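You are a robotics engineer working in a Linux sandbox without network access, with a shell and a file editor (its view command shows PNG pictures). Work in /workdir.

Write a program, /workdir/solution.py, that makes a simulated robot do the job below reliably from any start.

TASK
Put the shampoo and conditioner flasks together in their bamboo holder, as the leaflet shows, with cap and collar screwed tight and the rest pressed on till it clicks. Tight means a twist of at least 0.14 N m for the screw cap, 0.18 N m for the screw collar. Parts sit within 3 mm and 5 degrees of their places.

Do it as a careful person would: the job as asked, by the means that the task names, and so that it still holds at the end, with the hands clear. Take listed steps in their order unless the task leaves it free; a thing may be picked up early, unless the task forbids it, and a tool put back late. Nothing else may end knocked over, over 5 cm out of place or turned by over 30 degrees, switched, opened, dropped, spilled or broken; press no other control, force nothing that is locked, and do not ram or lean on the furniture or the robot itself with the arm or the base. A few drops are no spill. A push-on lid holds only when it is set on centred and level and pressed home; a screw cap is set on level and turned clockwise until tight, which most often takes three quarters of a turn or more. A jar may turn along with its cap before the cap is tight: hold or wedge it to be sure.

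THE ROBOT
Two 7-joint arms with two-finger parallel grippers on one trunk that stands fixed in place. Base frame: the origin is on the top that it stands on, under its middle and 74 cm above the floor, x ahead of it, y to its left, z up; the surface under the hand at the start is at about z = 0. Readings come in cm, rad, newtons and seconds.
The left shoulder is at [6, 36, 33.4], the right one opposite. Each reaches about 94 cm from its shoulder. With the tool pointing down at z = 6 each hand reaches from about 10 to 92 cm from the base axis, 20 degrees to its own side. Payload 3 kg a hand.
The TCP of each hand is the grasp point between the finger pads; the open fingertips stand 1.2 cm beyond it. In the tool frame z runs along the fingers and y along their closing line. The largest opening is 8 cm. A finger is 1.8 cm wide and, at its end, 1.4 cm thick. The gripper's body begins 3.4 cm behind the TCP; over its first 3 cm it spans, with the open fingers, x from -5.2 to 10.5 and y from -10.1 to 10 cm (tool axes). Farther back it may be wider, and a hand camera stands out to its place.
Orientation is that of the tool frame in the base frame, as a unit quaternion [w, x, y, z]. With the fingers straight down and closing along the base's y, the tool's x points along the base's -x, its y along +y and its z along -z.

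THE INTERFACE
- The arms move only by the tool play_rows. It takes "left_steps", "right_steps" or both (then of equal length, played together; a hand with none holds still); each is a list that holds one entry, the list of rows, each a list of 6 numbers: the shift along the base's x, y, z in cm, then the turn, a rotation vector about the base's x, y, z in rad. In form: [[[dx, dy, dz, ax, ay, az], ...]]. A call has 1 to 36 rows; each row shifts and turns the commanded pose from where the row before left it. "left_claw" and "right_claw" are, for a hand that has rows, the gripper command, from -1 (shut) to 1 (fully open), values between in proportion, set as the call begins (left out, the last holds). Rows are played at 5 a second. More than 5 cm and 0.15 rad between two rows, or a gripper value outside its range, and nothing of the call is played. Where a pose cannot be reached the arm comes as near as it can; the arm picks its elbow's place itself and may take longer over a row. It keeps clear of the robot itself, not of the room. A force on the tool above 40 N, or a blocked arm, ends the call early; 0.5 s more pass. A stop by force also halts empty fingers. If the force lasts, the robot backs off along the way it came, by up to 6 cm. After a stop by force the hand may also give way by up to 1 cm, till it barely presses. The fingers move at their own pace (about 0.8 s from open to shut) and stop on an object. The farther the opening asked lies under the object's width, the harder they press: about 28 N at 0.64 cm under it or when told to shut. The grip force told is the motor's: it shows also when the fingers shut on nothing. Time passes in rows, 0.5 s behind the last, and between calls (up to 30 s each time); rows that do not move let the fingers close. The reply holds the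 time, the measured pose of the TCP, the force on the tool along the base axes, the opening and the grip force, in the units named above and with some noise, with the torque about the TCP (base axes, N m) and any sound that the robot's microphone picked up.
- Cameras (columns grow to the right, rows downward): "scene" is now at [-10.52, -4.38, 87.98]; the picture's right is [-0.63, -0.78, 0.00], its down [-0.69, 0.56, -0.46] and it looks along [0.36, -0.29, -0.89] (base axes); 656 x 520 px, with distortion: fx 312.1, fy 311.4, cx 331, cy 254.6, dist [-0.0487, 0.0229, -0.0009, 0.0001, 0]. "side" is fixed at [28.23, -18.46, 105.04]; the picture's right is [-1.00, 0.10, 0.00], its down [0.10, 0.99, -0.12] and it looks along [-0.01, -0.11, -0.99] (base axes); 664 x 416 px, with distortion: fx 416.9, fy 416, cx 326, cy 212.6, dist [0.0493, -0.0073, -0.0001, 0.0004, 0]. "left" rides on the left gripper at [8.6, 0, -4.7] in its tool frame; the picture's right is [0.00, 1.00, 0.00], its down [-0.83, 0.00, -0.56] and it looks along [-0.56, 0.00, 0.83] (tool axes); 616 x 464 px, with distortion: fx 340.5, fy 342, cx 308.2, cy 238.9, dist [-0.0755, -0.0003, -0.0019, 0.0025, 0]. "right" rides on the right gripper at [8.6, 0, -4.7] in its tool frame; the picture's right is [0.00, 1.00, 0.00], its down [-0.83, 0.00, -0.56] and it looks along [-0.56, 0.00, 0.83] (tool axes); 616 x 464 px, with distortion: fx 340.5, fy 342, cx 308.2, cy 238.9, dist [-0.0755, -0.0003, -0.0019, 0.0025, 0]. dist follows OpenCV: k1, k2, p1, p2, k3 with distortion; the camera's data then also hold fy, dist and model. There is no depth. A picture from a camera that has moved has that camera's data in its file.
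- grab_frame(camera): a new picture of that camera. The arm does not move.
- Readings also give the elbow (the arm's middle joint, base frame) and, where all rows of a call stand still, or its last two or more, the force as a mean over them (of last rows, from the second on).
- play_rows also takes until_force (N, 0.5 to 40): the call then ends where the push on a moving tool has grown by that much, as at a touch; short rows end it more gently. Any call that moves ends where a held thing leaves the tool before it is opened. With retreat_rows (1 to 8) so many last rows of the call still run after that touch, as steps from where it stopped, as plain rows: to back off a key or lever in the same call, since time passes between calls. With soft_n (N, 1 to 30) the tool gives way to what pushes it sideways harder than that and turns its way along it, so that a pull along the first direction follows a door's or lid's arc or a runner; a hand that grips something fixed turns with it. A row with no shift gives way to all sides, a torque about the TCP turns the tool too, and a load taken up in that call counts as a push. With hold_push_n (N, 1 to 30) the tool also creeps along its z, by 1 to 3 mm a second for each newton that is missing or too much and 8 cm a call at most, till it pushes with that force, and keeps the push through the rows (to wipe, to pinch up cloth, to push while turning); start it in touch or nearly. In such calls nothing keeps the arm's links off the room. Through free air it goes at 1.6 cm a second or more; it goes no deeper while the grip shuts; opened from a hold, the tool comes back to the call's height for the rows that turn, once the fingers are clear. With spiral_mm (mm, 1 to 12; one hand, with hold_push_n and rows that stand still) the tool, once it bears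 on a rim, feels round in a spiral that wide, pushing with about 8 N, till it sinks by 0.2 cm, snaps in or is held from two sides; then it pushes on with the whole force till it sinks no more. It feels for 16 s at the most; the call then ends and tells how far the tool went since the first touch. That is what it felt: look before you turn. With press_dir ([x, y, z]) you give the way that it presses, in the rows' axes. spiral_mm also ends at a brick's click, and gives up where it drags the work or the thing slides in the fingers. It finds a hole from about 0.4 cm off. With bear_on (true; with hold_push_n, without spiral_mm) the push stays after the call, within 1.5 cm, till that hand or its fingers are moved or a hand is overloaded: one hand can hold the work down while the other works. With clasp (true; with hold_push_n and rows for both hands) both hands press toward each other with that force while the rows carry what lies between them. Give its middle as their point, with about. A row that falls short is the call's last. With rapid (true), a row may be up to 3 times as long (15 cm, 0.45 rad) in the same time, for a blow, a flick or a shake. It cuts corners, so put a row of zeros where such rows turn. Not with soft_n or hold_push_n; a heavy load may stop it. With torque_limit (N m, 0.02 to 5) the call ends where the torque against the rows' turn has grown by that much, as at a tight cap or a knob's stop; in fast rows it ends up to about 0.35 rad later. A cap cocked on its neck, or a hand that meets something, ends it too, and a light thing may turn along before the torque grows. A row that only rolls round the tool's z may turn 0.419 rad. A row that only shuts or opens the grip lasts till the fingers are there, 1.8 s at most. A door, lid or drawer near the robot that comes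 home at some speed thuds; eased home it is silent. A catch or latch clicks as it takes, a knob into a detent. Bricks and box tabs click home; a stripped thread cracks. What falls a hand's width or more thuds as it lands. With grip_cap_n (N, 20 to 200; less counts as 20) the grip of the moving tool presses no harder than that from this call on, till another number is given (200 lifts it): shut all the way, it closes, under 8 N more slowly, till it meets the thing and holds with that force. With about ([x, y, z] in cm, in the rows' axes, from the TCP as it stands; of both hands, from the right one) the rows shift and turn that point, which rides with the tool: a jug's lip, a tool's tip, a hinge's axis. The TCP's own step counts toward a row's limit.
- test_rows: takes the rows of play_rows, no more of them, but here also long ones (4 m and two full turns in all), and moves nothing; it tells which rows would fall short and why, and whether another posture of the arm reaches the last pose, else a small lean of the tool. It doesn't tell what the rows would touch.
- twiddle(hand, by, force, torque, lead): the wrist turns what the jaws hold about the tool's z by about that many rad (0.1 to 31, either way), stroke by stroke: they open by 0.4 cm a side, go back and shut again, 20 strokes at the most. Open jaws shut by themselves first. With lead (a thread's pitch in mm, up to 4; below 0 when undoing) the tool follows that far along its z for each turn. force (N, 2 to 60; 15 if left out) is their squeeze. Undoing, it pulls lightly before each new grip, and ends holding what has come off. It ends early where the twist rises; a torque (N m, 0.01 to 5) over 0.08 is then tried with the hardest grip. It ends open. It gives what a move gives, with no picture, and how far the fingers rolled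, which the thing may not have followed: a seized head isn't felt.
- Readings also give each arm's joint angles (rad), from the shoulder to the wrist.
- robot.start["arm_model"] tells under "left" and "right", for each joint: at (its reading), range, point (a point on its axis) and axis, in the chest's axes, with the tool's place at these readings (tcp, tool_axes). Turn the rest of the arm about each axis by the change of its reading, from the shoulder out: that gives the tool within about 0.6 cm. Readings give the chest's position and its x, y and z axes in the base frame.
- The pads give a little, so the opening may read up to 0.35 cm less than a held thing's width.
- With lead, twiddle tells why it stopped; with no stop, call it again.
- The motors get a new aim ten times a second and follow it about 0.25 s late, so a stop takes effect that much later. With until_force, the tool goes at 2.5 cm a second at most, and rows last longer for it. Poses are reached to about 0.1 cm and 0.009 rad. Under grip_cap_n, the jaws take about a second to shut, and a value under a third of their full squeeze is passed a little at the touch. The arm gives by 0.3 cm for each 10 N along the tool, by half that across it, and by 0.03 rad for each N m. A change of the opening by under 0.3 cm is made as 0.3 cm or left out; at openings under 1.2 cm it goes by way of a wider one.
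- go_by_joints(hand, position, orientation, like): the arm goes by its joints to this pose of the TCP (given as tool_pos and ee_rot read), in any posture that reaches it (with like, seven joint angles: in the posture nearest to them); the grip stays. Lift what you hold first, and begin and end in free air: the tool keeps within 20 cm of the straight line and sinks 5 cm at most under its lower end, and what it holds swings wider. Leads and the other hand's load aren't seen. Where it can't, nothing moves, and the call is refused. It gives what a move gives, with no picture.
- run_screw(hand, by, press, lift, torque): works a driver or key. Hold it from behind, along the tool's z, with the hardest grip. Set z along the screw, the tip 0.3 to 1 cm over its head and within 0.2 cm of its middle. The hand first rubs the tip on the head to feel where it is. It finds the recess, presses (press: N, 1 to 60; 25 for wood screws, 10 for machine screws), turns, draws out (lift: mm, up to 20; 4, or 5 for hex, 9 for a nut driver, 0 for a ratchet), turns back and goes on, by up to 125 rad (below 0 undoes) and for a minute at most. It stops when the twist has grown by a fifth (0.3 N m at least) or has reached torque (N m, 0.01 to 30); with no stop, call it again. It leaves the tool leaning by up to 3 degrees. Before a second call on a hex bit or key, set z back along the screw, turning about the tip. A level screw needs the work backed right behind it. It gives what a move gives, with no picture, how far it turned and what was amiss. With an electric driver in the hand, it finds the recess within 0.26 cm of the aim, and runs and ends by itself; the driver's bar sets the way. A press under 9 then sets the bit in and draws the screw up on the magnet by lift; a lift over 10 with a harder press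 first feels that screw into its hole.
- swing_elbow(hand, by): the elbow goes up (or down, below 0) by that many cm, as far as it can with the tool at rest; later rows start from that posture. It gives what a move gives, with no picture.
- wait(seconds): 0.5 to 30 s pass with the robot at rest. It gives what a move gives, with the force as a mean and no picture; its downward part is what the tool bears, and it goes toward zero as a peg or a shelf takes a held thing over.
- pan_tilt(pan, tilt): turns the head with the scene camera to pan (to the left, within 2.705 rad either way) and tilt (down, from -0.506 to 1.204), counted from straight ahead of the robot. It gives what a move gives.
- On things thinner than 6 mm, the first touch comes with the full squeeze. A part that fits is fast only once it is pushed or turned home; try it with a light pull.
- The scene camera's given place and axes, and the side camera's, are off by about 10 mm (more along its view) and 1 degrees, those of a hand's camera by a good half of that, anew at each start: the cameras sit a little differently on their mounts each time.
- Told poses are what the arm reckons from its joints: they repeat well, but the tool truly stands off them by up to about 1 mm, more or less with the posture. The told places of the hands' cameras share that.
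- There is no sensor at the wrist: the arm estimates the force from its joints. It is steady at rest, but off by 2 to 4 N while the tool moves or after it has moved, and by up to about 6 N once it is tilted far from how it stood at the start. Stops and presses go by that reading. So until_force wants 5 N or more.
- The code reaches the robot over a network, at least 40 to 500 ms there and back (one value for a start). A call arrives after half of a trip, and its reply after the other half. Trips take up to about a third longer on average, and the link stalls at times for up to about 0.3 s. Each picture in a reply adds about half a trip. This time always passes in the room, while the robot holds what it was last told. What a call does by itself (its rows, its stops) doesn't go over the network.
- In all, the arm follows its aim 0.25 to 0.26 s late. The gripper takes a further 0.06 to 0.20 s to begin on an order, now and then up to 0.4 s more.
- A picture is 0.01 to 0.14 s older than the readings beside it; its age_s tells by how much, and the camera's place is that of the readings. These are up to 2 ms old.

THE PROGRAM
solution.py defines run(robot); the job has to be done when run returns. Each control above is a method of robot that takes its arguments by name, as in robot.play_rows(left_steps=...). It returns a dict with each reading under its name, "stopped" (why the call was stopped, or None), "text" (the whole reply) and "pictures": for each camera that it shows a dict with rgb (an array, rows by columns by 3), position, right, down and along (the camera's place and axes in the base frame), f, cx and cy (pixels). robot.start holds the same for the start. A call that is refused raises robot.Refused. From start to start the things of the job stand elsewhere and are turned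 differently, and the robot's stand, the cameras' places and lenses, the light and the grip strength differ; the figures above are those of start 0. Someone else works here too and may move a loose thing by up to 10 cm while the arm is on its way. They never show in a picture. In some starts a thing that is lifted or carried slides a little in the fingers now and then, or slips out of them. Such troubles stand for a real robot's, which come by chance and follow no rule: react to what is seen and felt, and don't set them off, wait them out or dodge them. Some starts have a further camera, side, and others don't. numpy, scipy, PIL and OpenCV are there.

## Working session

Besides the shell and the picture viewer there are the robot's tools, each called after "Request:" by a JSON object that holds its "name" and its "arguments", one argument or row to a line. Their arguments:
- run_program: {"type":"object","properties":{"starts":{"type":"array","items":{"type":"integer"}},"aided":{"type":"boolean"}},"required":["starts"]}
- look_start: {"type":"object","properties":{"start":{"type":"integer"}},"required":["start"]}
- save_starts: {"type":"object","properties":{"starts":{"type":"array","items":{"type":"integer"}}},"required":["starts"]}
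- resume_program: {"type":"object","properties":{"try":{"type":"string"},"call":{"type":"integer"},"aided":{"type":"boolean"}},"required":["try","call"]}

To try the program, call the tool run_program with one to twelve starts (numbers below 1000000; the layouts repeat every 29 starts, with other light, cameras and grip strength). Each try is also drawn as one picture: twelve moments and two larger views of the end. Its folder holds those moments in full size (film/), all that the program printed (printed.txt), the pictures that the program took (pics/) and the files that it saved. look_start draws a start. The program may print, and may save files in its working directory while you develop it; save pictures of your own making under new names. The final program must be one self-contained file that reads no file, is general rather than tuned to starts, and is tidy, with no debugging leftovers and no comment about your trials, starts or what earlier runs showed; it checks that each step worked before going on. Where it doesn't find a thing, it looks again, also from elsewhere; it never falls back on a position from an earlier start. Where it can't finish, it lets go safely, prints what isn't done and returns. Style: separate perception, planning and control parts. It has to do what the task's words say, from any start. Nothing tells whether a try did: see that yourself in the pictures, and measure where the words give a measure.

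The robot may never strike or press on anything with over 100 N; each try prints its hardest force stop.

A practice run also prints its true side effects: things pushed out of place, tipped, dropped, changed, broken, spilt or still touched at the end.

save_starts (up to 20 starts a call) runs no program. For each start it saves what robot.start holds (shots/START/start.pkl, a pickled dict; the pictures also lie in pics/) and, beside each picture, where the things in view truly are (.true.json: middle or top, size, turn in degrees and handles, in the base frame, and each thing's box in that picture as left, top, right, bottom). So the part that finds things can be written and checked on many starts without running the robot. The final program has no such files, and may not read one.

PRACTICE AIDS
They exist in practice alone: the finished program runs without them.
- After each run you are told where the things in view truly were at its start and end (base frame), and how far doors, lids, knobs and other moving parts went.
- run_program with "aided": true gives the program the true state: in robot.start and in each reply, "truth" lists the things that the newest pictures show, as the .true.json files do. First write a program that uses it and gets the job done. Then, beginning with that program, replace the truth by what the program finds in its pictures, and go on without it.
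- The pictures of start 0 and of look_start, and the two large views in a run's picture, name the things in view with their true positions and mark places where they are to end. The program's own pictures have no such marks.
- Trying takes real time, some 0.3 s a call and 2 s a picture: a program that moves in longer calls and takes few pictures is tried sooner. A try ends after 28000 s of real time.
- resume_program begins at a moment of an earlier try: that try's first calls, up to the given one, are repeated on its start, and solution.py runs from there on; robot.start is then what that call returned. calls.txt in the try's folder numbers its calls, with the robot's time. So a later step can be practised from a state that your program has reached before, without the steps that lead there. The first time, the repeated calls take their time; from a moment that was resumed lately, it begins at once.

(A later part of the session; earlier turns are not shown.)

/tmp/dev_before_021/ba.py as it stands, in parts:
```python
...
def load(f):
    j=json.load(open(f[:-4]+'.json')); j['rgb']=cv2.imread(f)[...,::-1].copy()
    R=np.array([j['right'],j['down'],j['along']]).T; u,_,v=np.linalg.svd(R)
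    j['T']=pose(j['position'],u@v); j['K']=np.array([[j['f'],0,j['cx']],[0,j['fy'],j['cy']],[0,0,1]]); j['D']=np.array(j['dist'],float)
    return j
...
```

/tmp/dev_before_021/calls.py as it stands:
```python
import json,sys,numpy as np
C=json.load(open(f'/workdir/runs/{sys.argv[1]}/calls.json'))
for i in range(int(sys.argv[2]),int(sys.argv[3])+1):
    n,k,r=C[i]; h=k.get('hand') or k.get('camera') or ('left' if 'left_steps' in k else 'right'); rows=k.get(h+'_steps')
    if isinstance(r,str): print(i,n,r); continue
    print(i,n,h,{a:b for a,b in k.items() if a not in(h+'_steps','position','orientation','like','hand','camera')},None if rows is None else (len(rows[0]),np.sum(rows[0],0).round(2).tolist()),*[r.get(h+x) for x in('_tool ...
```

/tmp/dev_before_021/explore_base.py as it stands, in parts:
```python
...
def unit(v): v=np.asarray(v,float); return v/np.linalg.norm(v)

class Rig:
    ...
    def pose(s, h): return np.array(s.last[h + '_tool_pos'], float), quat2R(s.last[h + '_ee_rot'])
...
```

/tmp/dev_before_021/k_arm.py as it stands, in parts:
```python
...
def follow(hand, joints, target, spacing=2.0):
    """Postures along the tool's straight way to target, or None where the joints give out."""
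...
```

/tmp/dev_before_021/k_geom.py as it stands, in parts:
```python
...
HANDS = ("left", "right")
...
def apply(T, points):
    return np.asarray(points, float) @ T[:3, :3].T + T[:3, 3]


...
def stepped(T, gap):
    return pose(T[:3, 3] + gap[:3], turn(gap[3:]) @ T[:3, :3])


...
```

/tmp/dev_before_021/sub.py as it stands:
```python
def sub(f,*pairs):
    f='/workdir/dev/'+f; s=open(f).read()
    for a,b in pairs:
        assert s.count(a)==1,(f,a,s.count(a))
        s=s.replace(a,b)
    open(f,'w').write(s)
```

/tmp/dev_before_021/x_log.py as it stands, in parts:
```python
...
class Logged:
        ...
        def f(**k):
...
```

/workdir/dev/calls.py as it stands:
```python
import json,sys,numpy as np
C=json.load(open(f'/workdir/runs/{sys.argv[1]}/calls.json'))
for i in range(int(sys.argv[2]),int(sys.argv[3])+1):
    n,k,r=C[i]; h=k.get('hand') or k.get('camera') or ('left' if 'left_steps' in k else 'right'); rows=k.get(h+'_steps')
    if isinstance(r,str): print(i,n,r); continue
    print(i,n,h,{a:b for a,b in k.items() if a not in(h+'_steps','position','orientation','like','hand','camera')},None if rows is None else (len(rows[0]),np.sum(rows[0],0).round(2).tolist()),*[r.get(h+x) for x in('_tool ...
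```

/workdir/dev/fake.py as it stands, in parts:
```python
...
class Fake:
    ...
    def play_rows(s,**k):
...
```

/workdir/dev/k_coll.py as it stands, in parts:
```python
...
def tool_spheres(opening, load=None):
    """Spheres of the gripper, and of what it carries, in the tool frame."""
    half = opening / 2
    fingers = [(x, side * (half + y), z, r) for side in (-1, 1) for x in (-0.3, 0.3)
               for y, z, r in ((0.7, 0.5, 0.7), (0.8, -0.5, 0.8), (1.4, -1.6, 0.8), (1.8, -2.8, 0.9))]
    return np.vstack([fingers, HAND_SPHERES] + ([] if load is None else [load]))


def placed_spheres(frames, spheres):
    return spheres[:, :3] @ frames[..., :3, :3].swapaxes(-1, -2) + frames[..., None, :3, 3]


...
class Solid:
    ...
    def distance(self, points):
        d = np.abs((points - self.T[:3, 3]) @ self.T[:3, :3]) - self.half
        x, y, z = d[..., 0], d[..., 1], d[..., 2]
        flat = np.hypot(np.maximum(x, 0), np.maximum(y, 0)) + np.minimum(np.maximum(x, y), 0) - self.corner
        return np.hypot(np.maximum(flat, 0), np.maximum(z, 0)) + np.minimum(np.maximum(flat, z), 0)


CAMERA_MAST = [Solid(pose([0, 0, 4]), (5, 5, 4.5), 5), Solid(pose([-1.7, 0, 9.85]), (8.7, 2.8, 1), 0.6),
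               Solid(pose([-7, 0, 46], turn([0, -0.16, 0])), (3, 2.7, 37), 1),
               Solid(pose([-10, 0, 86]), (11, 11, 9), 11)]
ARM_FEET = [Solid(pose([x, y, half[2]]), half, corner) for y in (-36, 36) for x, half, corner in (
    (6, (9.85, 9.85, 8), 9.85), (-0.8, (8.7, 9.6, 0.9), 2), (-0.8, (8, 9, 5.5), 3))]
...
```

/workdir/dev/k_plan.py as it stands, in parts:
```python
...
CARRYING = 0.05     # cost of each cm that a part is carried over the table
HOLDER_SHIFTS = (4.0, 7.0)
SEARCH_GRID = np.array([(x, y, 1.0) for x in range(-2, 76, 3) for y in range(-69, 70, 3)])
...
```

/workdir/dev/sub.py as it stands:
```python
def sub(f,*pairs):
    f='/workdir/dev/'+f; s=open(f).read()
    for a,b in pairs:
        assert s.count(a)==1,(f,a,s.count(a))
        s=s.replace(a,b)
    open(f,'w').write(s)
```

```bash
cd /workdir; python3 dev/calls.py 021_start174 285 312 | cut -c1-260; sed -n 255,272p dev/k_plan.py; grep -n "" runs/021_start174/log.txt | cut -c1-170 | sed -n 1,5p
```

```text
285 play_rows left {'left_claw': -1.0} (1, [0.0, 0.0, 0.0, 0.0, 0.0, 0.0]) [21.53, -31.65, 17.46] [-0.4, -0.8, -1.9] 0.0 [0.656, 0.929, 0.895, 1.424, -0.476, 1.211, -1.85] 
286 play_rows left {'left_claw': -1.0} (1, [0.0, 0.0, 0.0, 0.0, 0.0, 0.0]) [21.52, -31.65, 17.45] [-0.5, -0.8, -1.8] 0.0 [0.656, 0.929, 0.895, 1.424, -0.476, 1.211, -1.85] 
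287 play_rows left {'left_claw': 0.010000000000000009} (1, [0.0, 0.0, 0.0, 0.0, 0.0, 0.0]) [21.52, -31.65, 17.45] [-0.5, -0.8, -1.8] 4.0 [0.656, 0.929, 0.895, 1.424, -0.476, 1.211, -1.85] 
288 go_by_joints left {} None [35.13, -33.17, 26.1] [-0.7, -1.9, -2.1] 4.0 [0.963, 0.752, 0.323, 1.169, -0.227, 1.25, -1.344] 
289 grab_frame left {} None None None None None 
290 go_by_joints left {} None [21.37, -30.7, 22.4] [1.6, -0.7, -1.9] 4.0 [1.101, 0.651, 0.148, 1.431, 0.443, 1.292, 1.056] 
291 grab_frame left {} None None None None None 
292 play_rows left {'left_claw': 0.010000000000000009} (1, [0.0, 0.0, 0.0, 0.0, 0.0, 0.0]) [21.41, -30.72, 22.45] [2.2, -0.8, -1.8] 4.0 [1.101, 0.651, 0.148, 1.429, 0.443, 1.293, 1.056] 
293 go_by_joints left {} None [21.42, -30.7, 30.2] [1.1, 1.0, -1.6] 4.0 [1.087, 0.585, 0.159, 1.344, 0.431, 1.429, 1.124] 
294 go_by_joints left {} None [21.99, -31.75, 30.11] [0.8, -1.2, -1.0] 4.0 [1.056, 0.693, 0.286, 1.154, 0.176, 1.538, -2.128] 
295 go_by_joints left {} None [22.09, -31.77, 10.25] [0.2, -1.3, -1.5] 4.0 [1.068, 0.897, 0.262, 1.318, 0.157, 1.185, -2.22] 
296 grab_frame left {} None None None None None 
297 play_rows left {} (2, [-1.91, 0.4, -4.2, -0.0, -0.0, -0.0]) [20.05, -31.43, 6.01] [0.4, -0.7, -1.2] 4.0 [1.082, 0.934, 0.272, 1.377, 0.154, 1.077, -2.222] 
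298 play_rows left {'until_force': 14.0} (9, [-1.64, 0.53, -4.07, 0.01, 0.0, -0.0]) [18.69, -31.12, 2.64] [0.8, 1.0, -2.2] 4.0 [0.487, 1.71, 1.459, 1.316, -1.264, 1.442, -1.646] 
299 play_rows left {} (3, [3.47, -0.89, 8.25, 0.0, 0.0, 0.0]) [22.01, -31.79, 10.22] [1.7, -0.2, -1.1] 4.0 [0.513, 1.442, 1.325, 1.264, -0.949, 1.435, -1.735] 
300 play_rows left {'left_claw': 0.010000000000000009} (1, [0.0, 0.0, 0.0, 0.0, 0.0, 0.0]) [22.01, -31.78, 10.17] [1.7, -0.1, -1.2] 4.0 [0.513, 1.443, 1.325, 1.264, -0.951, 1.435, -1.733] 
301 go_by_joints left {} None [19.8, -31.79, 9.84] [0.8, -0.4, -3.7] 4.0 [0.709, 1.178, 0.942, 1.244, -0.552, 1.342, -1.895] 
302 go_by_joints left {} None [20.15, -31.84, 10.04] [0.1, -0.9, -3.7] 4.0 [0.813, 1.068, 0.73, 1.246, -0.319, 1.293, -1.997] 
303 go_by_joints left {} None [22.32, -31.9, 9.8] [0.4, -1.2, -0.4] 4.0 [0.977, 0.958, 0.384, 1.267, 0.086, 1.222, -2.189] 
304 grab_frame left {} None None None None None 
305 play_rows left {} (2, [-1.92, 0.5, -4.09, 0.0, -0.0, 0.0]) [20.48, -31.42, 5.62] [0.3, -1.3, -2.2] 4.0 [0.988, 0.997, 0.387, 1.319, 0.077, 1.129, -2.189] 
306 play_rows left {'until_force': 14.0} (9, [-2.06, 0.53, -3.92, -0.0, -0.0, 0.0]) [18.42, -30.86, 1.73] [1.9, -1.9, -1.6] 4.0 [1.005, 1.035, 0.389, 1.368, 0.068, 1.033, -2.178] 
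307 grab_frame left {} None None None None None 
308 play_rows left {} (2, [0.0, -0.03, -0.03, 0.0, 0.0, -0.0]) [18.34, -30.83, 1.68] [1.8, -1.5, -2.0] 4.0 [1.005, 1.033, 0.389, 1.37, 0.068, 1.033, -2.178] 
309 play_rows left {} (2, [0.08, -0.06, 0.02, 0.0, 0.0, -0.0]) [18.43, -30.89, 1.68] [1.8, -1.7, -1.7] 4.0 [1.005, 1.044, 0.391, 1.351, 0.068, 1.052, -2.185] 
310 play_rows left {'left_claw': -1.0} (1, [0.0, 0.0, 0.0, 0.0, 0.0, 0.0]) [18.44, -30.89, 1.68] [1.8, -1.7, -1.6] 2.33 [1.005, 1.044, 0.391, 1.351, 0.068, 1.052, -2.185] 
311 play_rows left {} (1, [0.0, 0.0, 0.8, 0.0, 0.0, 0.0]) [18.43, -30.87, 2.48] [1.3, -1.8, -1.8] 2.33 [1.0, 1.028, 0.394, 1.361, 0.068, 1.059, -2.182] 
312 play_rows left {} (3, [1.15, -0.32, 4.06, 0.0, 0.0, 0.0]) [19.58, -31.22, 6.47] [1.8, -1.8, -0.6] 2.33 [0.979, 0.974, 0.408, 1.347, 0.068, 1.129, -2.173] 
                if (hand, index) not in places:
                    places[hand, index] = self.place(hand, step, grasp)
                if places[hand, index] is not None and cost + pick.cost + places[hand, index].cost < bound:
                    best = Transfer(cost + pick.cost + places[hand, index].cost, step.name, hand, grasp, pick, None)
        return best

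    def on_table(self, points):
        """Whether points lie among places where things have been seen to stand."""
        anchors = [*map(foot_of, HANDS), *apply(self.world.poses[LEAFLET], [(-21, -9, 0), (21, -9, 0)])]
        hull = cv2.convexHull(np.array([anchor[:2] for anchor in anchors] + self.world.table_marks, np.float32))
        return np.array([cv2.pointPolygonTest(hull, (float(x), float(y)), False) > 0 for x, y in points[:, :2]])

    def free_spots(self, name):
        """Bare places on the table that are easy for both hands, the best first."""
        points = np.array([(x, y, 4.0) for x in range(10, 70, 2) for y in range(-60, 61, 2)])
        points = points[self.on_table(points)]
        solids = self.solids([name]) + CAMERA_MAST + ARM_FEET
        room = np.min([solid.distance(points - lower * UP) for solid in solids for lower in (0, 3)], 0)
1:#0 t=0.0 survey 
2:   v0 found leaflet [60.4 -1.   2.1] tilt 0 
3:   v1 found flask holder [ 30.2 -21.    2.1] tilt 0 
4:#7 t=11.8 calibrate 
5:#7 t=11.8 look_at 
```

```bash
cd /workdir; cat dev/calls.py; cat dev/t_hit.py; cat dev/fakeall.sh; cat dev/build.sh
```

```text
import json,sys,numpy as np
C=json.load(open(f'/workdir/runs/{sys.argv[1]}/calls.json'))
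for i in range(int(sys.argv[2]),int(sys.argv[3])+1):
    n,k,r=C[i]; h=k.get('hand') or k.get('camera') or ('left' if 'left_steps' in k else 'right'); rows=k.get(h+'_steps')
    if isinstance(r,str): print(i,n,r); continue
    print(i,n,h,{a:b for a,b in k.items() if a not in(h+'_steps','position','orientation','like','hand','camera')},None if rows is None else (len(rows[0]),np.sum(rows[0],0).round(2).tolist()),*[r.get(h+x) for x in('_tool_pos','_ft_force','_opening','_joint angles')],(r.get('stopped') or '')[:90])
exec(open('/workdir/dev/t_held.py').read().split("if __name__")[0])
import json
run,i=sys.argv[1],int(sys.argv[2])
V=load_run(run); C=json.load(open(f'/workdir/runs/{run}/calls.json'))
v=[x for x in V if x['call']<i][-1]; w,E=rebuild(v); W=E.world; P=Planner(W); h=C[i][1]['hand']
j=max(k for k in range(i) if isinstance(C[k][2],dict) and h+'_joint angles' in C[k][2])
a=np.array(C[j][2][h+'_joint angles']); b=np.array(C[i][1]['like']); t=tool_spheres(C[j][2][h+'_opening'])
way=np.linspace(a,b,13); sp=Space(h,P.solids([v['held']])+P.unknown_solids(),np.array(C[j][2][other_hand(h)+'_joint angles']))
F=link_frames(h,way)[:,8]; print(a,b)
for q,f,g,k in zip(way,F,sp.arm_gap(way),sp.tool_gap(F,t)): print(f[:3,3].round(1),round(g,1),round(k,1),end=' | ')
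if isinstance(C[i][2],dict):
    s=np.array(C[i][2][h+'_joint angles']); print('\nstop',s,(s-a)/(b-a),sp.arm_gap(s),sp.tool_gap(link_frames(h,s)[:,8],t))
    c=placed_spheres(tool_at(h,s),t); print({n:round(min((x.distance(c)-t[:,3]).min() for x in solids_of(n,T)),1) for n,T in W.poses.items()})
export OMP_NUM_THREADS=1; cd /workdir
(python3 dev/fake.py $(seq 0 2 28) > /tmp/f1.txt 2>&1 &  python3 dev/fake.py $(seq 1 2 27) > /tmp/f2.txt 2>&1; wait)
cat /tmp/f1.txt /tmp/f2.txt | grep -v -E "^   |^  #|^#|^Both" | cut -c1-150 | uniq -c | awk '{if ($2=="=====") printf "\n%s:", $3; else {if ($1==1) $1=""; printf " %s;", $0}}'; echo
cd /workdir/dev
ALL="k_head.py k_geom.py k_parts.py k_arm.py k_coll.py k_model.py k_view.py k_fit.py k_see.py k_eyes.py k_plan.py k_arms.py k_job.py"
case $1 in
dev) cat $ALL x_log.py x_watch.py > ../solution.py;;
final) cat $ALL > ../solution.py;;
esac
```

```bash
cd /workdir; cat > dev/t_foot.py <<'E'
exec(open('/workdir/dev/t_held.py').read().split("if __name__")[0])
import json,glob,sys,os
for d in sorted(glob.glob('/workdir/runs/0[12]*')):
    if not os.path.exists(d+'/calls.json') or int(d.split('/')[-1][:3])<14: continue
    C=json.load(open(d+'/calls.json')); last=None
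    for i,(n,k,r) in enumerate(C):
        if n=='play_rows' and last is not None and isinstance(r,dict):
            for h in HANDS:
                rows=k.get(h+'_steps')
                if not rows or 'hold_push_n' in k: continue
                w,x,y,z=last[h+'_ee_rot']; T=pose(last[h+'_tool_pos'],Rotation.from_quat([x,y,z,w]).as_matrix())
                for row in rows[0]: T=stepped(T,np.array(row))
                t=tool_spheres(last[h+'_opening']); c=placed_spheres(T,t)
                gs=np.array([(s.distance(c)-t[:,3]) for s in ARM_FEET+CAMERA_MAST]); g=gs.min()
                if g<2.0 and np.abs(np.sum(rows[0],0)).max()>0.5:
                    q0=np.array(last[h+'_joint angles']); q=np.array(r[h+'_joint angles']); f=follow(h,q0,T)
                    dev=None if f is None else round(np.abs(f[-1]-q).max(),2)
                    a,b=np.unravel_index(gs.argmin(),gs.shape)
                    print(d.split('/')[-1],i,h,'gap',round(g,2),'solid',a,'sph',t[b,:3].round(0),'short',round(np.linalg.norm(T[:3,3]-r[h+'_tool_pos']),2),'dev',dev,(r.get('stopped') or '')[:20])
        if isinstance(r,dict) and 'left_tool_pos' in r: last=r
E
python3 dev/t_foot.py | cut -c1-150 | head -70
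```

```text
015_start1 103 left gap 0.53 solid 0 sph [-4.  1. -5.] short 0.07 dev 0.01 
015_start1 106 left gap 0.51 solid 0 sph [-4.  1. -5.] short 0.1 dev 0.0 
015_start1 157 left gap 1.5 solid 7 sph [-4.  1. -6.] short 0.11 dev 0.0 
015_start1 161 left gap 1.32 solid 7 sph [-4.  1. -5.] short 0.05 dev 0.0 
015_start11 323 right gap 1.92 solid 7 sph [-1. -9. -5.] short 0.1 dev 0.01 
015_start11 327 right gap 1.66 solid 7 sph [-1. -9. -5.] short 0.06 dev 0.0 
015_start15 270 left gap 0.51 solid 0 sph [-4. -1. -5.] short 0.07 dev 0.01 
015_start15 273 left gap 0.49 solid 0 sph [-4. -1. -5.] short 0.09 dev 0.0 
015_start15 274 left gap 1.57 solid 0 sph [-4. -1. -5.] short 0.09 dev 0.0 
015_start15 322 left gap 1.43 solid 0 sph [-4.  0. -5.] short 0.04 dev 0.01 
015_start15 323 left gap 0.5 solid 0 sph [-4.  0. -5.] short 0.08 dev 0.01 
015_start15 326 left gap 0.48 solid 0 sph [-4.  0. -5.] short 0.01 dev 0.0 
015_start15 327 left gap 1.0 solid 0 sph [-4.  0. -5.] short 0.07 dev 0.01 
015_start22 56 right gap 0.89 solid 3 sph [-1.  9. -5.] short 0.08 dev 0.01 
015_start22 59 right gap 1.35 solid 3 sph [-1.  9. -5.] short 0.06 dev 0.0 
015_start22 255 right gap 1.64 solid 3 sph [ 9.  0. -6.] short 0.11 dev 0.01 
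015_start22 256 right gap 1.64 solid 3 sph [ 9.  0. -6.] short 0.07 dev 0.01 
015_start22 259 right gap 1.66 solid 3 sph [ 9.  0. -6.] short 0.03 dev 0.0 
015_start22 260 right gap 1.66 solid 3 sph [ 9.  0. -6.] short 0.08 dev 0.01 
015_start22 262 right gap 1.94 solid 7 sph [-4.  1. -5.] short 0.05 dev 0.01 
015_start35 203 left gap 1.91 solid 0 sph [-4.  0. -5.] short 0.09 dev 0.01 
015_start35 206 left gap 1.94 solid 0 sph [-4.  0. -5.] short 0.06 dev 0.0 
015_start35 357 left gap 1.96 solid 7 sph [ 0. -7. -8.] short 0.08 dev 0.01 
015_start35 360 left gap 1.56 solid 7 sph [ 1. -9. -5.] short 0.03 dev 0.0 
015_start35 361 left gap 1.93 solid 7 sph [ 1. -9. -5.] short 0.08 dev 0.0 
016_start35 261 left gap 1.74 solid 0 sph [-4.  1. -5.] short 0.04 dev 0.01 
016_start35 265 left gap 1.48 solid 0 sph [-4.  1. -5.] short 0.05 dev 0.0 
017_start102 250 left gap 0.5 solid 0 sph [-4. -1. -5.] short 0.05 dev 0.0 
017_start102 254 left gap 0.38 solid 0 sph [-4. -1. -5.] short 0.08 dev 0.0 
017_start102 255 left gap 1.41 solid 0 sph [-4. -1. -5.] short 0.05 dev 0.0 
017_start103 107 left gap 1.02 solid 0 sph [-1. -9. -5.] short 0.03 dev 0.01 
017_start103 156 left gap 1.95 solid 7 sph [-1. -9. -5.] short 0.1 dev 0.0 
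017_start105 189 right gap 1.09 solid 3 sph [-4. -1. -5.] short 0.15 dev 0.01 
017_start105 193 right gap 1.24 solid 3 sph [-4. -1. -5.] short 0.04 dev 0.0 
017_start11 97 left gap 1.9 solid 0 sph [-1. -9. -5.] short 1.25 dev 0.03 stopped in row 16 (l
017_start11 447 left gap 1.79 solid 7 sph [ 1. -9. -5.] short 0.03 dev 0.0 
017_start15 343 left gap 0.4 solid 0 sph [-4. -1. -5.] short 0.12 dev 0.01 
017_start15 347 left gap 0.45 solid 0 sph [-4. -1. -5.] short 0.07 dev 0.0 
017_start15 348 left gap 1.6 solid 0 sph [-4. -1. -5.] short 0.11 dev 0.01 
017_start15 395 left gap 1.34 solid 0 sph [-4.  1. -5.] short 0.07 dev 0.01 
017_start15 396 left gap 0.41 solid 0 sph [-4.  1. -5.] short 0.07 dev 0.01 
017_start15 399 left gap 0.43 solid 0 sph [-4.  1. -5.] short 0.03 dev 0.0 
017_start15 400 left gap 0.95 solid 0 sph [-4.  1. -5.] short 0.04 dev 0.01 
018_start102 27 left gap 0.44 solid 0 sph [-4. -1. -5.] short 0.06 dev 0.01 
018_start102 31 left gap 0.28 solid 0 sph [-4. -1. -5.] short 0.07 dev 0.0 
018_start102 32 left gap 1.32 solid 0 sph [-4. -1. -5.] short 0.06 dev 0.0 
018_start102 67 right gap 0.76 solid 0 sph [ 9.  0. -6.] short 0.11 dev 0.02 
018_start102 70 right gap 0.75 solid 0 sph [ 9.  0. -6.] short 0.09 dev 0.0 
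018_start102 82 right gap 0.99 solid 3 sph [ 0.  7. -8.] short 0.05 dev 0.01 
018_start102 313 right gap 1.87 solid 7 sph [-4.  0. -7.] short 0.08 dev 0.01 
018_start102 317 right gap 1.82 solid 7 sph [-4.  0. -7.] short 0.08 dev 0.0 
018_start116 37 left gap 0.68 solid 0 sph [-4. -1. -5.] short 2.63 dev 1.79 stopped in row 6 (le
018_start116 45 left gap 1.44 solid 0 sph [-4. -1. -5.] short 0.12 dev 0.01 
018_start116 49 left gap 1.66 solid 0 sph [-4. -1. -5.] short 0.07 dev 0.0 
018_start116 323 left gap 1.24 solid 0 sph [-4.  1. -5.] short 0.13 dev 0.0 
018_start116 327 left gap 1.14 solid 0 sph [-4.  1. -5.] short 0.03 dev 0.0 
018_start116 328 left gap 1.66 solid 0 sph [-4.  1. -5.] short 0.03 dev 0.0 
018_start116 495 left gap 1.67 solid 7 sph [ 0. -7. -8.] short 0.09 dev 0.01 
018_start116 496 left gap 1.42 solid 6 sph [ 0. -7. -8.] short 0.11 dev 0.01 
018_start116 499 left gap 1.68 solid 6 sph [ 0. -7. -8.] short 0.05 dev 0.0 
018_start116 666 left gap 1.26 solid 7 sph [-4. -1. -6.] short 0.11 dev 0.07 
018_start116 670 left gap 0.94 solid 7 sph [-4. -1. -5.] short 0.05 dev 0.0 
018_start117 108 left gap 0.53 solid 0 sph [-4.  1. -5.] short 0.07 dev 0.01 
018_start117 111 left gap 0.59 solid 0 sph [-4.  1. -5.] short 0.03 dev 0.0 
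018_start117 190 left gap 1.54 solid 7 sph [-4.  0. -6.] short 0.09 dev 0.0 
018_start117 193 left gap 1.37 solid 7 sph [-4.  1. -5.] short 0.09 dev 0.0 
018_start119 267 right gap 1.61 solid 3 sph [-4. -1. -5.] short 0.12 dev 0.01 
018_start119 271 right gap 1.22 solid 3 sph [-4. -1. -5.] short 0.05 dev 0.01 
018_start119 272 right gap 1.85 solid 3 sph [-4. -1. -5.] short 0.06 dev 0.0 
018_start119 471 right gap 1.66 solid 7 sph [ 0.  7. -8.] short 0.06 dev 0.01 
```

```bash
cd /workdir; python3 dev/t_foot.py > /tmp/foot.txt; wc -l /tmp/foot.txt; awk '{s=0; for(i=1;i<=NF;i++){if($i=="short")s=$(i+1); if($i=="dev")d=$(i+1)}; if (s>0.25 || d>0.1 || d=="None") print}' /tmp/foot.txt | cut -c1-140; echo; awk '$5<0.8' /tmp/foot.txt | awk '{print $1}' | uniq -c | tr '\n' ' '
```

```text
211 /tmp/foot.txt
017_start11 97 left gap 1.9 solid 0 sph [-1. -9. -5.] short 1.25 dev 0.03 stopped in row 16 (l
018_start116 37 left gap 0.68 solid 0 sph [-4. -1. -5.] short 2.63 dev 1.79 stopped in row 6 (le
019_start143 251 right gap 0.33 solid 3 sph [-4. -1. -5.] short 0.45 dev 0.02 
020_start146 126 left gap 0.25 solid 0 sph [ 0. -3.  0.] short 0.69 dev 0.02 
021_start165 309 right gap 1.96 solid 7 sph [ 0.  7. -8.] short 0.38 dev 0.01 stopped in row 7 (ri
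021_start174 298 left gap 0.34 solid 0 sph [-4.  1. -5.] short 0.79 dev 1.42 

      2 015_start1       4 015_start15       2 017_start102       4 017_start15       4 018_start102       1 018_start116       2 018_start117       4 018_start124       1 018_start125       3 019_start135       2 019_start140       2 019_start143       1 020_start145       7 020_start146       2 020_start150       4 021_start153       1 021_start154       2 021_start157       5 021_start174 
```

```bash
cd /workdir; ls runs/021_start174; sed -n 295,302p runs/021_start174/calls.txt | cut -c1-200; sed -n 35,41p runs/018_start116/calls.txt | cut -c1-200; python3 dev/calls.py 018_start116 35 38 | cut -c1-330; python3 - <<'E'
import json
for run,i in(('021_start174',298),('018_start116',37),('020_start146',126),('019_start143',251)):
    C=json.load(open(f'/workdir/runs/{run}/calls.json')); print(C[i][2].get('text','')[:600].replace('\n',' | ')); print()
E
```

```text
calls.json
calls.txt
film
film.png
log.txt
pics
printed.txt
solution.py
views.json
295 537.1 s go_by_joints
296 537.2 s grab_frame
297 539.6 s play_rows
298 543.7 s play_rows
299 545.0 s play_rows
300 549.1 s play_rows
301 550.8 s go_by_joints
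302 552.0 s go_by_joints
35 88.0 s grab_frame
36 89.7 s play_rows
37 93.5 s play_rows
38 94.8 s play_rows
39 99.0 s play_rows
40 100.1 s go_by_joints
41 103.6 s go_by_joints
35 grab_frame left {} None None None None None 
36 play_rows left {} (2, [0.19, -1.8, -4.1, -0.0, 0.0, -0.0]) [13.46, -22.44, 6.37] [0.0, 0.1, 0.0] 4.39 [1.435, 0.559, 0.129, 2.227, 0.822, -0.089, -0.833] 
37 play_rows left {'until_force': 14.0} (10, [-0.04, -1.94, -4.1, 0.0, -0.0, -0.0]) [13.43, -23.37, 4.7] [0.3, 0.8, -0.8] 4.39 [1.239, 0.634, 0.054, 2.15, -0.981, -0.089, 0.74] stopped in row 6 (left hand): the arm was blocked; the commanded pose is now the measured 
38 play_rows left {} (3, [-0.11, 3.67, 8.22, 0.0, 0.0, 0.0]) [13.3, -19.62, 12.9] [0.4, 0.0, -1.7] 4.39 [0.927, 0.37, 0.374, 2.372, -0.85, 0.023, 0.565] 
```

```bash
cd /workdir; cp solution.py /tmp/sol_021.py; cat > solution.py <<'E'
import numpy as np
def run(robot):
    print(robot.start["left_tool_pos"], robot.start["left_joint angles"])
    for share, side in ((1,0),(0.9,0),(0.8,0),(0.7,0),(1,0.2),(1,0.4),(1,-0.3)):
        row = (np.array([-1.64+side, 0.53, -4.07, 0.01, 0, 0])*share/9).tolist()
        r = robot.test_rows(left_steps=[[row]*9])
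        print(share, side, {k: v for k, v in r.items() if k != "pictures"})
    row = (np.array([-1.64, 0.53, -4.07, 0.01, 0, 0])/9).tolist()
    for k in range(3):
        r = robot.play_rows(left_steps=[[row]*3], until_force=14)
        print(r["left_tool_pos"], r["left_joint angles"], r["stopped"], r["text"][:300])
E
```

```text
(no output)
```

Request:
{"name": "resume_program", "arguments": {
  "try": "021_start174",
  "call": 297
}}

```text
start 174: the program ran to its end; ended at 546 s after 10 calls; force stops 0; side effects: wf vial is still touched; picture: runs/022_start174/film.png
truly, at the start (base frame, cm): flask holder middle [29.8, -22.0, 2.1], turned -45.0 degrees; shampoo flask middle [18.2, -6.6, 7.6], turned 43.0 degrees; conditioner flask middle [44.3, -39.0, 7.6], turned -147.0 degrees; inner vial middle [46.0, -28.6, 2.4], turned -95.0 degrees; neck plug middle [37.7, -10.6, 0.9], turned 162.0 degrees; screw cap middle [13.5, -24.9, 1.2], turned 24.0 degrees; oval compartment middle [7.4, -16.0, 2.1], turned 137.0 degrees; short flask top middle [11.6, 1.3, 1.2], turned -152.0 degrees; nozzle insert middle [20.3, -31.1, 1.0], turned -135.0 degrees; screw collar middle [45.5, -50.0, 0.9], turned 138.0 degrees; tall flask top middle [29.2, -42.3, 2.1], turned -81.0 degrees; leaflet middle [60.0, -2.0, 13.3], turned -36.0 degrees
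truly, at the end (base frame, cm): flask holder middle [29.8, -22.0, 2.1], turned -45.0 degrees; shampoo flask middle [26.5, -18.1, 8.9], turned 135.0 degrees; conditioner flask middle [33.7, -25.5, 8.8], turned 135.0 degrees; inner vial middle [33.6, -25.5, 15.1], turned -108.0 degrees; neck plug middle [26.5, -18.1, 16.4], turned -24.0 degrees; screw cap middle [26.5, -18.1, 16.4], turned -70.0 degrees; oval compartment middle [7.4, -16.0, 2.1], turned 137.0 degrees; short flask top middle [11.6, 1.3, 1.2], turned -152.0 degrees; nozzle insert middle [17.9, -30.8, 1.0], turned -138.0 degrees; screw collar middle [45.5, -50.0, 0.9], turned 138.0 degrees; tall flask top middle [29.2, -42.3, 2.1], turned -81.0 degrees
[20.04, -31.43, 5.99] [1.082, 0.934, 0.272, 1.377, 0.154, 1.077, -2.222]
1 0 {'stopped': None, 'text': 'every row is in reach', 'every row is in reach': ''}
0.9 0 {'stopped': None, 'text': 'every row is in reach', 'every row is in reach': ''}
0.8 0 {'stopped': None, 'text': 'every row is in reach', 'every row is in reach': ''}
0.7 0 {'stopped': None, 'text': 'every row is in reach', 'every row is in reach': ''}
1 0.2 {'stopped': None, 'text': 'every row is in reach', 'every row is in reach': ''}
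1 0.4 {'stopped': None, 'text': 'every row is in reach', 'every row is in reach': ''}
1 -0.3 {'stopped': None, 'text': "left hand would fall short: row 8, 9 (row 8: the arm would meet the robot's body; short by 0.5 cm and 0.0 rad; no clear posture reaches the last pose from here; it does with the tool turned by [-0.227, 0.07, 0.105] rad about the base axes)", 'left hand would fall short': "row 8, 9 (row 8: the arm would meet the robot's body; short by 0.5 cm and 0.0 rad; no clear posture reaches the last pose from here; it does with the tool turned by [-0.227, 0.07, 0.105] rad about the base axes)"}
[19.59, -31.19, 4.65] [1.084, 0.949, 0.274, 1.389, 0.15, 1.047, -2.224] None t: 542.0
left_tool_pos: [19.59, -31.19, 4.65]
left_ee_rot: [-0.024, 0.97, -0.128, -0.205]
left_ft_force: [1.8, -0.8, -0.7]
left_torque: [0.16, 0.15, 0.1]
left_opening: 4.0
left_grip_force: 0.0
left_joint angles: [1.084, 0.949, 0.274, 1.389, 0.15, 1.047, -2.224]
left_elbow: [18.2, 8.2, 45.31]
right_t
[19.08, -31.0, 3.22] [1.091, 0.976, 0.274, 1.382, 0.147, 1.04, -2.217] None t: 543.3
left_tool_pos: [19.08, -31.0, 3.22]
left_ee_rot: [-0.03, 0.97, -0.126, -0.208]
left_ft_force: [0.7, 1.2, -0.6]
left_torque: [-0.02, 0.19, 0.14]
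left_opening: 4.0
left_grip_force: 0.0
left_joint angles: [1.091, 0.976, 0.274, 1.382, 0.147, 1.04, -2.217]
left_elbow: [18.21, 7.81, 44.61]
right_
[18.75, -31.16, 2.69] [0.485, 1.721, 1.475, 1.314, -1.279, 1.454, -1.642] None t: 546.4
left_tool_pos: [18.75, -31.16, 2.69]
left_ee_rot: [-0.024, 0.971, -0.129, -0.202]
left_ft_force: [1.6, -2.0, 0.4]
left_torque: [0.21, 0.14, -0.1]
left_opening: 4.0
left_grip_force: 0.0
left_joint angles: [0.485, 1.721, 1.475, 1.314, -1.279, 1.454, -1.642]
left_elbow: [29.7, 14.19, 27.89]
ri
```

```bash
cd /workdir; cp /tmp/sol_021.py solution.py; cat > dev/t_foot2.py <<'E'
exec(open('/workdir/dev/t_held.py').read().split("if __name__")[0])
import json,glob,sys,os
box=np.array([(x,y,z) for x in (-5.2,) for y in np.linspace(-2.1,2.1,7) for z in np.linspace(-7.9,-3.6,7)])
out=[]
for d in sorted(glob.glob('/workdir/runs/0[12]*')):
    if not os.path.exists(d+'/calls.json') or int(d.split('/')[-1][:3])<14: continue
    C=json.load(open(d+'/calls.json')); last=None
    for i,(n,k,r) in enumerate(C):
        if n=='play_rows' and last is not None and isinstance(r,dict):
            for h in HANDS:
                rows=k.get(h+'_steps')
                if not rows or 'hold_push_n' in k: continue
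                w,x,y,z=last[h+'_ee_rot']; T=pose(last[h+'_tool_pos'],Rotation.from_quat([x,y,z,w]).as_matrix())
                for row in rows[0]: T=stepped(T,np.array(row))
                t=tool_spheres(last[h+'_opening']); c=placed_spheres(T,t)
                gs=np.array([(s.distance(c)-t[:,3]) for s in ARM_FEET]); g=gs.min()
                if g<0.8 and np.abs(np.sum(rows[0],0)).max()>0.5:
                    a,b=np.unravel_index(gs.argmin(),gs.shape)
                    gb=ARM_FEET[a].distance(apply(T,box)).min()
                    inward=T[:3,:3].T@unit((ARM_FEET[a].T[:3,3]-c[b])*[1,1,0])
                    out.append((round(gb,2),round(g,2),d.split('/')[-1],i,t[b,:3].round(0).tolist(),inward.round(2).tolist(),'z',c[b,2].round(1),'short',round(np.linalg.norm(T[:3,3]-r[h+'_tool_pos']),2)))
        if isinstance(r,dict) and 'left_tool_pos' in r: last=r
for o in sorted(out)[:32]: print(*o)
for o in sorted(out)[32:]:
    if o[-1]>0.2: print(*o)
E
python3 dev/t_foot2.py
```

```text
-0.35 0.28 018_start102 31 [-4.0, -1.0, -5.0] [-0.78, -0.49, 0.4] z 8.6 short 0.07
-0.31 0.34 021_start174 298 [-4.0, 1.0, -5.0] [-0.7, 0.64, 0.31] z 8.0 short 0.79
-0.25 0.38 017_start102 254 [-4.0, -1.0, -5.0] [-0.78, -0.48, 0.4] z 8.7 short 0.08
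-0.19 0.44 018_start102 27 [-4.0, -1.0, -5.0] [-0.78, -0.48, 0.4] z 7.9 short 0.06
-0.13 0.5 017_start102 250 [-4.0, -1.0, -5.0] [-0.78, -0.48, 0.4] z 7.9 short 0.05
-0.08 0.49 015_start15 273 [-4.0, -1.0, -5.0] [-0.82, -0.38, 0.42] z 8.7 short 0.09
-0.07 0.6 021_start174 306 [-4.0, 1.0, -5.0] [-0.7, 0.61, 0.36] z 7.9 short 0.04
-0.05 0.51 015_start15 270 [-4.0, -1.0, -5.0] [-0.82, -0.38, 0.42] z 7.9 short 0.07
-0.04 0.63 021_start174 311 [-4.0, 1.0, -5.0] [-0.7, 0.62, 0.36] z 8.7 short 0.02
-0.0 0.4 017_start15 343 [-4.0, -1.0, -5.0] [-0.87, -0.2, 0.44] z 7.9 short 0.12
0.03 0.51 015_start1 106 [-4.0, 1.0, -5.0] [-0.79, 0.19, 0.58] z 11.2 short 0.1
0.04 0.68 018_start116 37 [-4.0, -1.0, -5.0] [-0.73, -0.6, 0.33] z 8.4 short 2.63
0.05 0.45 017_start15 347 [-4.0, -1.0, -5.0] [-0.87, -0.2, 0.44] z 8.7 short 0.07
0.06 0.53 015_start1 103 [-4.0, 1.0, -5.0] [-0.79, 0.19, 0.58] z 10.4 short 0.07
0.07 0.71 021_start174 49 [-4.0, -1.0, -5.0] [-0.73, -0.61, 0.32] z 8.4 short 0.09
0.09 0.33 019_start143 251 [-4.0, -1.0, -5.0] [-0.95, -0.19, 0.25] z 7.4 short 0.45
0.09 0.74 021_start174 53 [-4.0, -1.0, -5.0] [-0.73, -0.6, 0.33] z 9.2 short 0.08
0.1 0.74 020_start145 48 [-4.0, -1.0, -5.0] [-0.75, -0.57, 0.33] z 8.4 short 0.09
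0.16 0.53 018_start117 108 [-4.0, 1.0, -5.0] [-0.81, 0.09, 0.59] z 10.3 short 0.07
0.19 0.43 019_start143 255 [-4.0, -1.0, -5.0] [-0.95, -0.19, 0.26] z 8.8 short 0.22
0.23 0.59 018_start117 111 [-4.0, 1.0, -5.0] [-0.81, 0.09, 0.59] z 11.1 short 0.03
0.38 0.41 017_start15 396 [-4.0, 1.0, -5.0] [-0.98, -0.01, 0.21] z 8.3 short 0.07
0.39 0.72 020_start146 134 [-4.0, 1.0, -5.0] [-0.81, 0.05, 0.59] z 10.3 short 0.12
0.4 0.43 017_start15 399 [-4.0, 1.0, -5.0] [-0.98, -0.0, 0.21] z 9.1 short 0.03
0.44 0.77 020_start146 139 [-4.0, 1.0, -5.0] [-0.8, 0.05, 0.59] z 11.1 short 0.03
0.45 0.48 015_start15 326 [-4.0, 0.0, -5.0] [-0.98, 0.01, 0.21] z 9.1 short 0.01
0.47 0.5 015_start15 323 [-4.0, 0.0, -5.0] [-0.98, 0.02, 0.21] z 8.3 short 0.08
7.31 0.25 020_start146 126 [0.0, -3.0, 0.0] [0.49, -0.16, 0.86] z 2.8 short 0.69
7.34 0.6 021_start157 330 [-1.0, -9.0, -5.0] [-0.44, -0.87, 0.22] z 7.2 short 0.11
7.35 0.59 021_start157 335 [-1.0, -9.0, -5.0] [-0.43, -0.87, 0.22] z 8.1 short 0.02
8.87 0.68 020_start150 102 [9.0, 0.0, -6.0] [0.46, -0.78, 0.42] z 12.0 short 0.07
8.89 0.65 020_start150 107 [9.0, 0.0, -6.0] [0.47, -0.78, 0.41] z 12.8 short 0.05
```

```bash
cd /workdir/dev; python3 - <<'E'
from sub import sub
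sub('k_plan.py',("HOLDER_SHIFTS = (4.0, 7.0)","HOLDER_SHIFTS = (4.0, 4.6, 7.0)"))
E
cd /workdir; sed -n 1,200p dev/fake.py | head -150; (time OMP_NUM_THREADS=1 python3 dev/fake.py 11) 2>&1 | tail -40 | cut -c1-170
```

```text
"""Kinematic stand-in for the robot: catches planning errors before a real try."""
import sys,json,pickle,glob,os
os.system('true')
D='/workdir/dev/'
exec(''.join(open(D+f+'.py').read() for f in 'k_geom k_parts k_arm k_coll k_model k_plan x_eyes k_arms k_job x_log'.split()))
src=open(D+'lib.py').read(); exec(src[src.index('def true_pose'):])
class Fake:
    offline=True
    class Refused(Exception): pass
    def __init__(s,n):
        s.start=pickle.load(open(f'/workdir/shots/{n}/start.pkl','rb')); s.s=dict(s.start); s.s['text']=''; s.P=layout(n); s.held=None; s.on={}
        if os.environ.get('TUMBLE'):
            rg=np.random.default_rng(n+int(os.environ['TUMBLE']))
            for k in rg.permutation(10)[:3]:
                m=STEPS[k].name; sh=SHAPES[m]; r=sh.rests[1+rg.integers(len(sh.rests)-1)] if k>1 else sh.rests[1]
                for _ in range(50):
                    T=pose(middle_of(m,s.P[m])*[1,1,0],yawed(rg.uniform(0,7)))@r.pose; pts=apply(T,sh.hull)
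                    if min(so.distance(pts).min() for so in [x for o,X in s.P.items() if o!=m for x in solids_of(o,X)]+CAMERA_MAST+ARM_FEET)>.3: s.P[m]=T; print('TUMBLED',m,round(math.degrees(r.tilt))); break
        s.q={h:np.array(s.s[h+'_joint angles']) for h in HANDS}; s.scene=s.start['pictures']['scene']
        for h in HANDS: s.set(h,s.q[h])
    def set(s,h,q):
        s.q[h]=np.array(q); T=tool_at(h,q); s.s[h+'_joint angles']=list(q); s.s[h+'_tool_pos']=T[:3,3].round(2).tolist(); s.s[h+'_ee_rot']=np.roll(Rotation.from_matrix(T[:3,:3]).as_quat(),1).tolist()
        if s.held and s.held[0]==h:
            s.P[s.held[1]]=T@s.held[2]; s.zs.append(T[:3,3])
            if os.environ.get('PINCH') and s.held[1]=='tall flask top' and len(s.zs)==5 and not getattr(s,'pinch',0): s.pinch=1; s.s[h+'_opening']=.2; s.held=(h,s.held[1],pose([0,-1,5.5],turn([PI*0,0,0]))@pose([0,0,0],turn([PI,0,0]))@pose([0,0,6.4],turn([PI,0,0]))@pose([0,0,0]))
    def out(s,dt,**k): s.s['t']=round(s.s['t']+dt,1); return dict(s.s,**k)
    def go_by_joints(s,hand,like,**k): d=abs(s.q[hand]-like).max(); s.set(hand,like); return s.out(1.2+d*1.2)
    def play_rows(s,**k):
        text=''; stopped=None
        for h in HANDS:
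            if h+'_steps' not in k: continue
            rows=k[h+'_steps'][0]; assert len(rows)<=36; T=tool_at(h,s.q[h])
            for r in rows:
                assert np.linalg.norm(r[:3])<=5 and np.linalg.norm(r[3:])<=.15,r
                T=stepped(T,np.array(r))
            if 'until_force' in k and k['until_force']<=7: T=shifted(T,(.3 if k['until_force']==6 else .5)*UP); stopped='force'
            if 'hold_push_n' in k and k['hold_push_n']>20: text='heard: snap'
            w=[s.q[h]]; X=tool_at(h,s.q[h])
            for r in rows[:-1]:
                X=stepped(X,np.array(r)); w=w if w is None else follow(h,w[-1],X)
            w=w if w is None else follow(h,w[-1],T)
            if w is None: print('FAKE: short',T[:3,3].round(1),s.q[h].round(2)); stopped='short'; continue
            s.set(h,w[-1])
            if h+'_claw' in k:
                o=(k[h+'_claw']+1)*4; assert 0<=o<=8
                if o==0:
                    d,n=min((min(float(so.distance(T[:3,3]+.4*T[:3,2])) for so in solids_of(n,X)),n) for n,X in s.P.items())
                    if d<.5: s.held=(h,n,inverse(T)@s.P[n]); o=2.2 if n==HOLDER else float(np.ptp(apply(s.P[n],SHAPES[n].hull)@T[:3,1])); s.zs=[T[:3,3]]
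                    if s.held and getattr(s,'pinch',0)==1: o=.2
                else:
                    if s.held and s.held[1]!=HOLDER:
                        m=s.held[1]; X=s.P[m]; sh=SHAPES[m]
                        if apply(X,sh.hull)[:,2].min()<1:
                            r=sh.rest_for(X); R=X[:3,:3]; side=unit(R[2,:2]) if sh.round else np.array([0,math.copysign(1,R[2,1])])
                            up=R@np.r_[math.sin(r.tilt)*side,math.cos(r.tilt)]; f=math.acos(min(1,up[2]))
                            s.P[m]=pose(middle_of(m,X)*[1,1,0])@sh.grounded(turn(f*unit(np.cross(up,UP)))@R)
                            if f>.05 or r.tilt>0: print(f'FELL {math.degrees(f):.0f}->{math.degrees(r.tilt):.0f}')
                    if s.held: z=np.array(s.zs); open('/tmp/carry.txt','a').write(f'{z[-1,2]} {z[:,2].max()} {np.linalg.norm(z[0,:2]-z[-1,:2])}\n'); s.pinch=2*getattr(s,'pinch',0)
                    s.held=None
                s.s[h+'_opening']=o
        return s.out(.8+.2*len(rows),text=text,stopped=stopped)
    def twiddle(s,**k): return s.out(25,stopped='the twist at the wrist rose to the torque asked for')
    def grab_frame(s,camera):
        p=s.scene
        if camera!='scene':
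            C=tool_at(camera,s.q[camera])@pose(CAMERA_PLACE,np.c_[[0,1,0],unit([-.83,0,-.56]),CAMERA_SIGHT]); p=dict(position=C[:3,3],right=C[:3,0],down=C[:3,1],along=C[:3,2])
        C=pose(p['position'],np.c_[p['right'],p['down'],p['along']]); tr=[]; s.s['t']+=.5
        for n,T in s.P.items():
            m=middle_of(n,T); x=apply(inverse(C),m)
            if x[2]>0 and abs(x[0]/x[2])<1 and abs(x[1]/x[2])<.8: tr.append(dict(name=n,T=T,centre=m,tilt=round(math.degrees(tilt_of(T))),yaw=0,foot_top_z=0))
        return dict(pictures={camera:p},truth=tr,text='')
if __name__=='__main__':
    for a in sys.argv[1:]: print('=====',a); LAST['n']=0; run(Fake(int(a)))
FELL 5->0
#319 t=566.5 carry_out oval compartment left cost 3.5 lean 20 at [18.  -0.   2.8] spot None
  #330 play_rows left {'until_force': 14.0} t=587.6 p=[18.01, -0.01, 2.8] F=[0.0, 0.0, 0.0] o=5.7  ['']
#335 t=592.7 fit oval compartment
   in hand oval compartment [-0.  0.  0.] 0 0
  #345 play_rows left {'until_force': 7.0} t=615.0 p=[24.49, -38.21, 14.85] F=[0.0, 0.0, 0.0] o=4.20002537968983 force ['']
  #346 play_rows left {'hold_push_n': 16.0} t=616.8 p=[24.49, -38.21, 14.85] F=[0.0, 0.0, 0.0] o=4.20002537968983  ['']
  #347 play_rows left {'hold_push_n': 30.0} t=618.6 p=[24.49, -38.21, 14.85] F=[0.0, 0.0, 0.0] o=4.20002537968983  ['heard: snap']
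#349 t=621.2 confirm oval compartment
   on seat oval compartment [ 0.  -0.  -0.7] 0 0 0
#350 t=621.2 carry_out tall flask top left cost 7.0 lean 27 at [ 50.3 -27.5   2.7] spot [ 26. -12.   0.]
  #356 play_rows left {'until_force': 14.0} t=633.5 p=[50.3, -27.48, 2.68] F=[0.0, 0.0, 0.0] o=8.0  ['']
#361 t=638.8 put_down 
   in hand tall flask top [ 0.  0. -0.] 2 2
  #369 play_rows left {'until_force': 6.0} t=653.3 p=[26.58, -12.0, 3.85] F=[0.0, 0.0, 0.0] o=6.780020117254139 force ['']
#372 t=655.7 carry_out tall flask top left cost 0.3 lean 0 at [ 26.  -12.    4.2] spot None
  #378 play_rows left {'until_force': 14.0} t=665.5 p=[25.99, -11.99, 4.2] F=[0.0, 0.0, 0.0] o=5.66  ['']
#383 t=670.6 fit tall flask top
   in hand tall flask top [-0.    0.   -0.01] 0 0
  #389 play_rows left {'until_force': 7.0} t=684.3 p=[31.44, -30.48, 16.24] F=[0.0, 0.0, 0.0] o=4.160026609055766 force ['']
  #390 play_rows left {'hold_push_n': 16.0} t=686.1 p=[31.44, -30.48, 16.24] F=[0.0, 0.0, 0.0] o=4.160026609055766  ['']
  #391 play_rows left {'hold_push_n': 30.0} t=687.9 p=[31.44, -30.48, 16.24] F=[0.0, 0.0, 0.0] o=4.160026609055766  ['heard: snap']
#393 t=690.3 confirm tall flask top
   on seat tall flask top [ 0.   -0.   -0.71] 0 0 0
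#394 t=690.3 carry_out short flask top left cost 1.4 lean 0 at [ 45.  -14.    1.7] spot None
  #400 play_rows left {'until_force': 14.0} t=700.2 p=[45.0, -14.0, 1.68] F=[0.0, 0.0, 0.0] o=5.54  ['']
#405 t=705.3 fit short flask top
   in hand short flask top [-0.    0.   -0.01] 0 0
  #414 play_rows left {'until_force': 7.0} t=723.9 p=[24.49, -38.2, 17.79] F=[0.0, 0.0, 0.0] o=4.040010097696328 force ['']
  #415 play_rows left {'hold_push_n': 16.0} t=725.7 p=[24.49, -38.2, 17.79] F=[0.0, 0.0, 0.0] o=4.040010097696328  ['']
  #416 play_rows left {'hold_push_n': 30.0} t=727.5 p=[24.49, -38.2, 17.79] F=[0.0, 0.0, 0.0] o=4.040010097696328  ['heard: snap']
#418 t=730.1 confirm short flask top
   on seat short flask top [ 0.    0.01 -0.71] 0 0 0
#419 t=730.1 withdraw 
Both flasks are put together in their holder.
cpu 81 robot time 733.5 views 0 calls 420 MB 97

real	1m21.148s
user	1m21.079s
sys	0m0.040s
```

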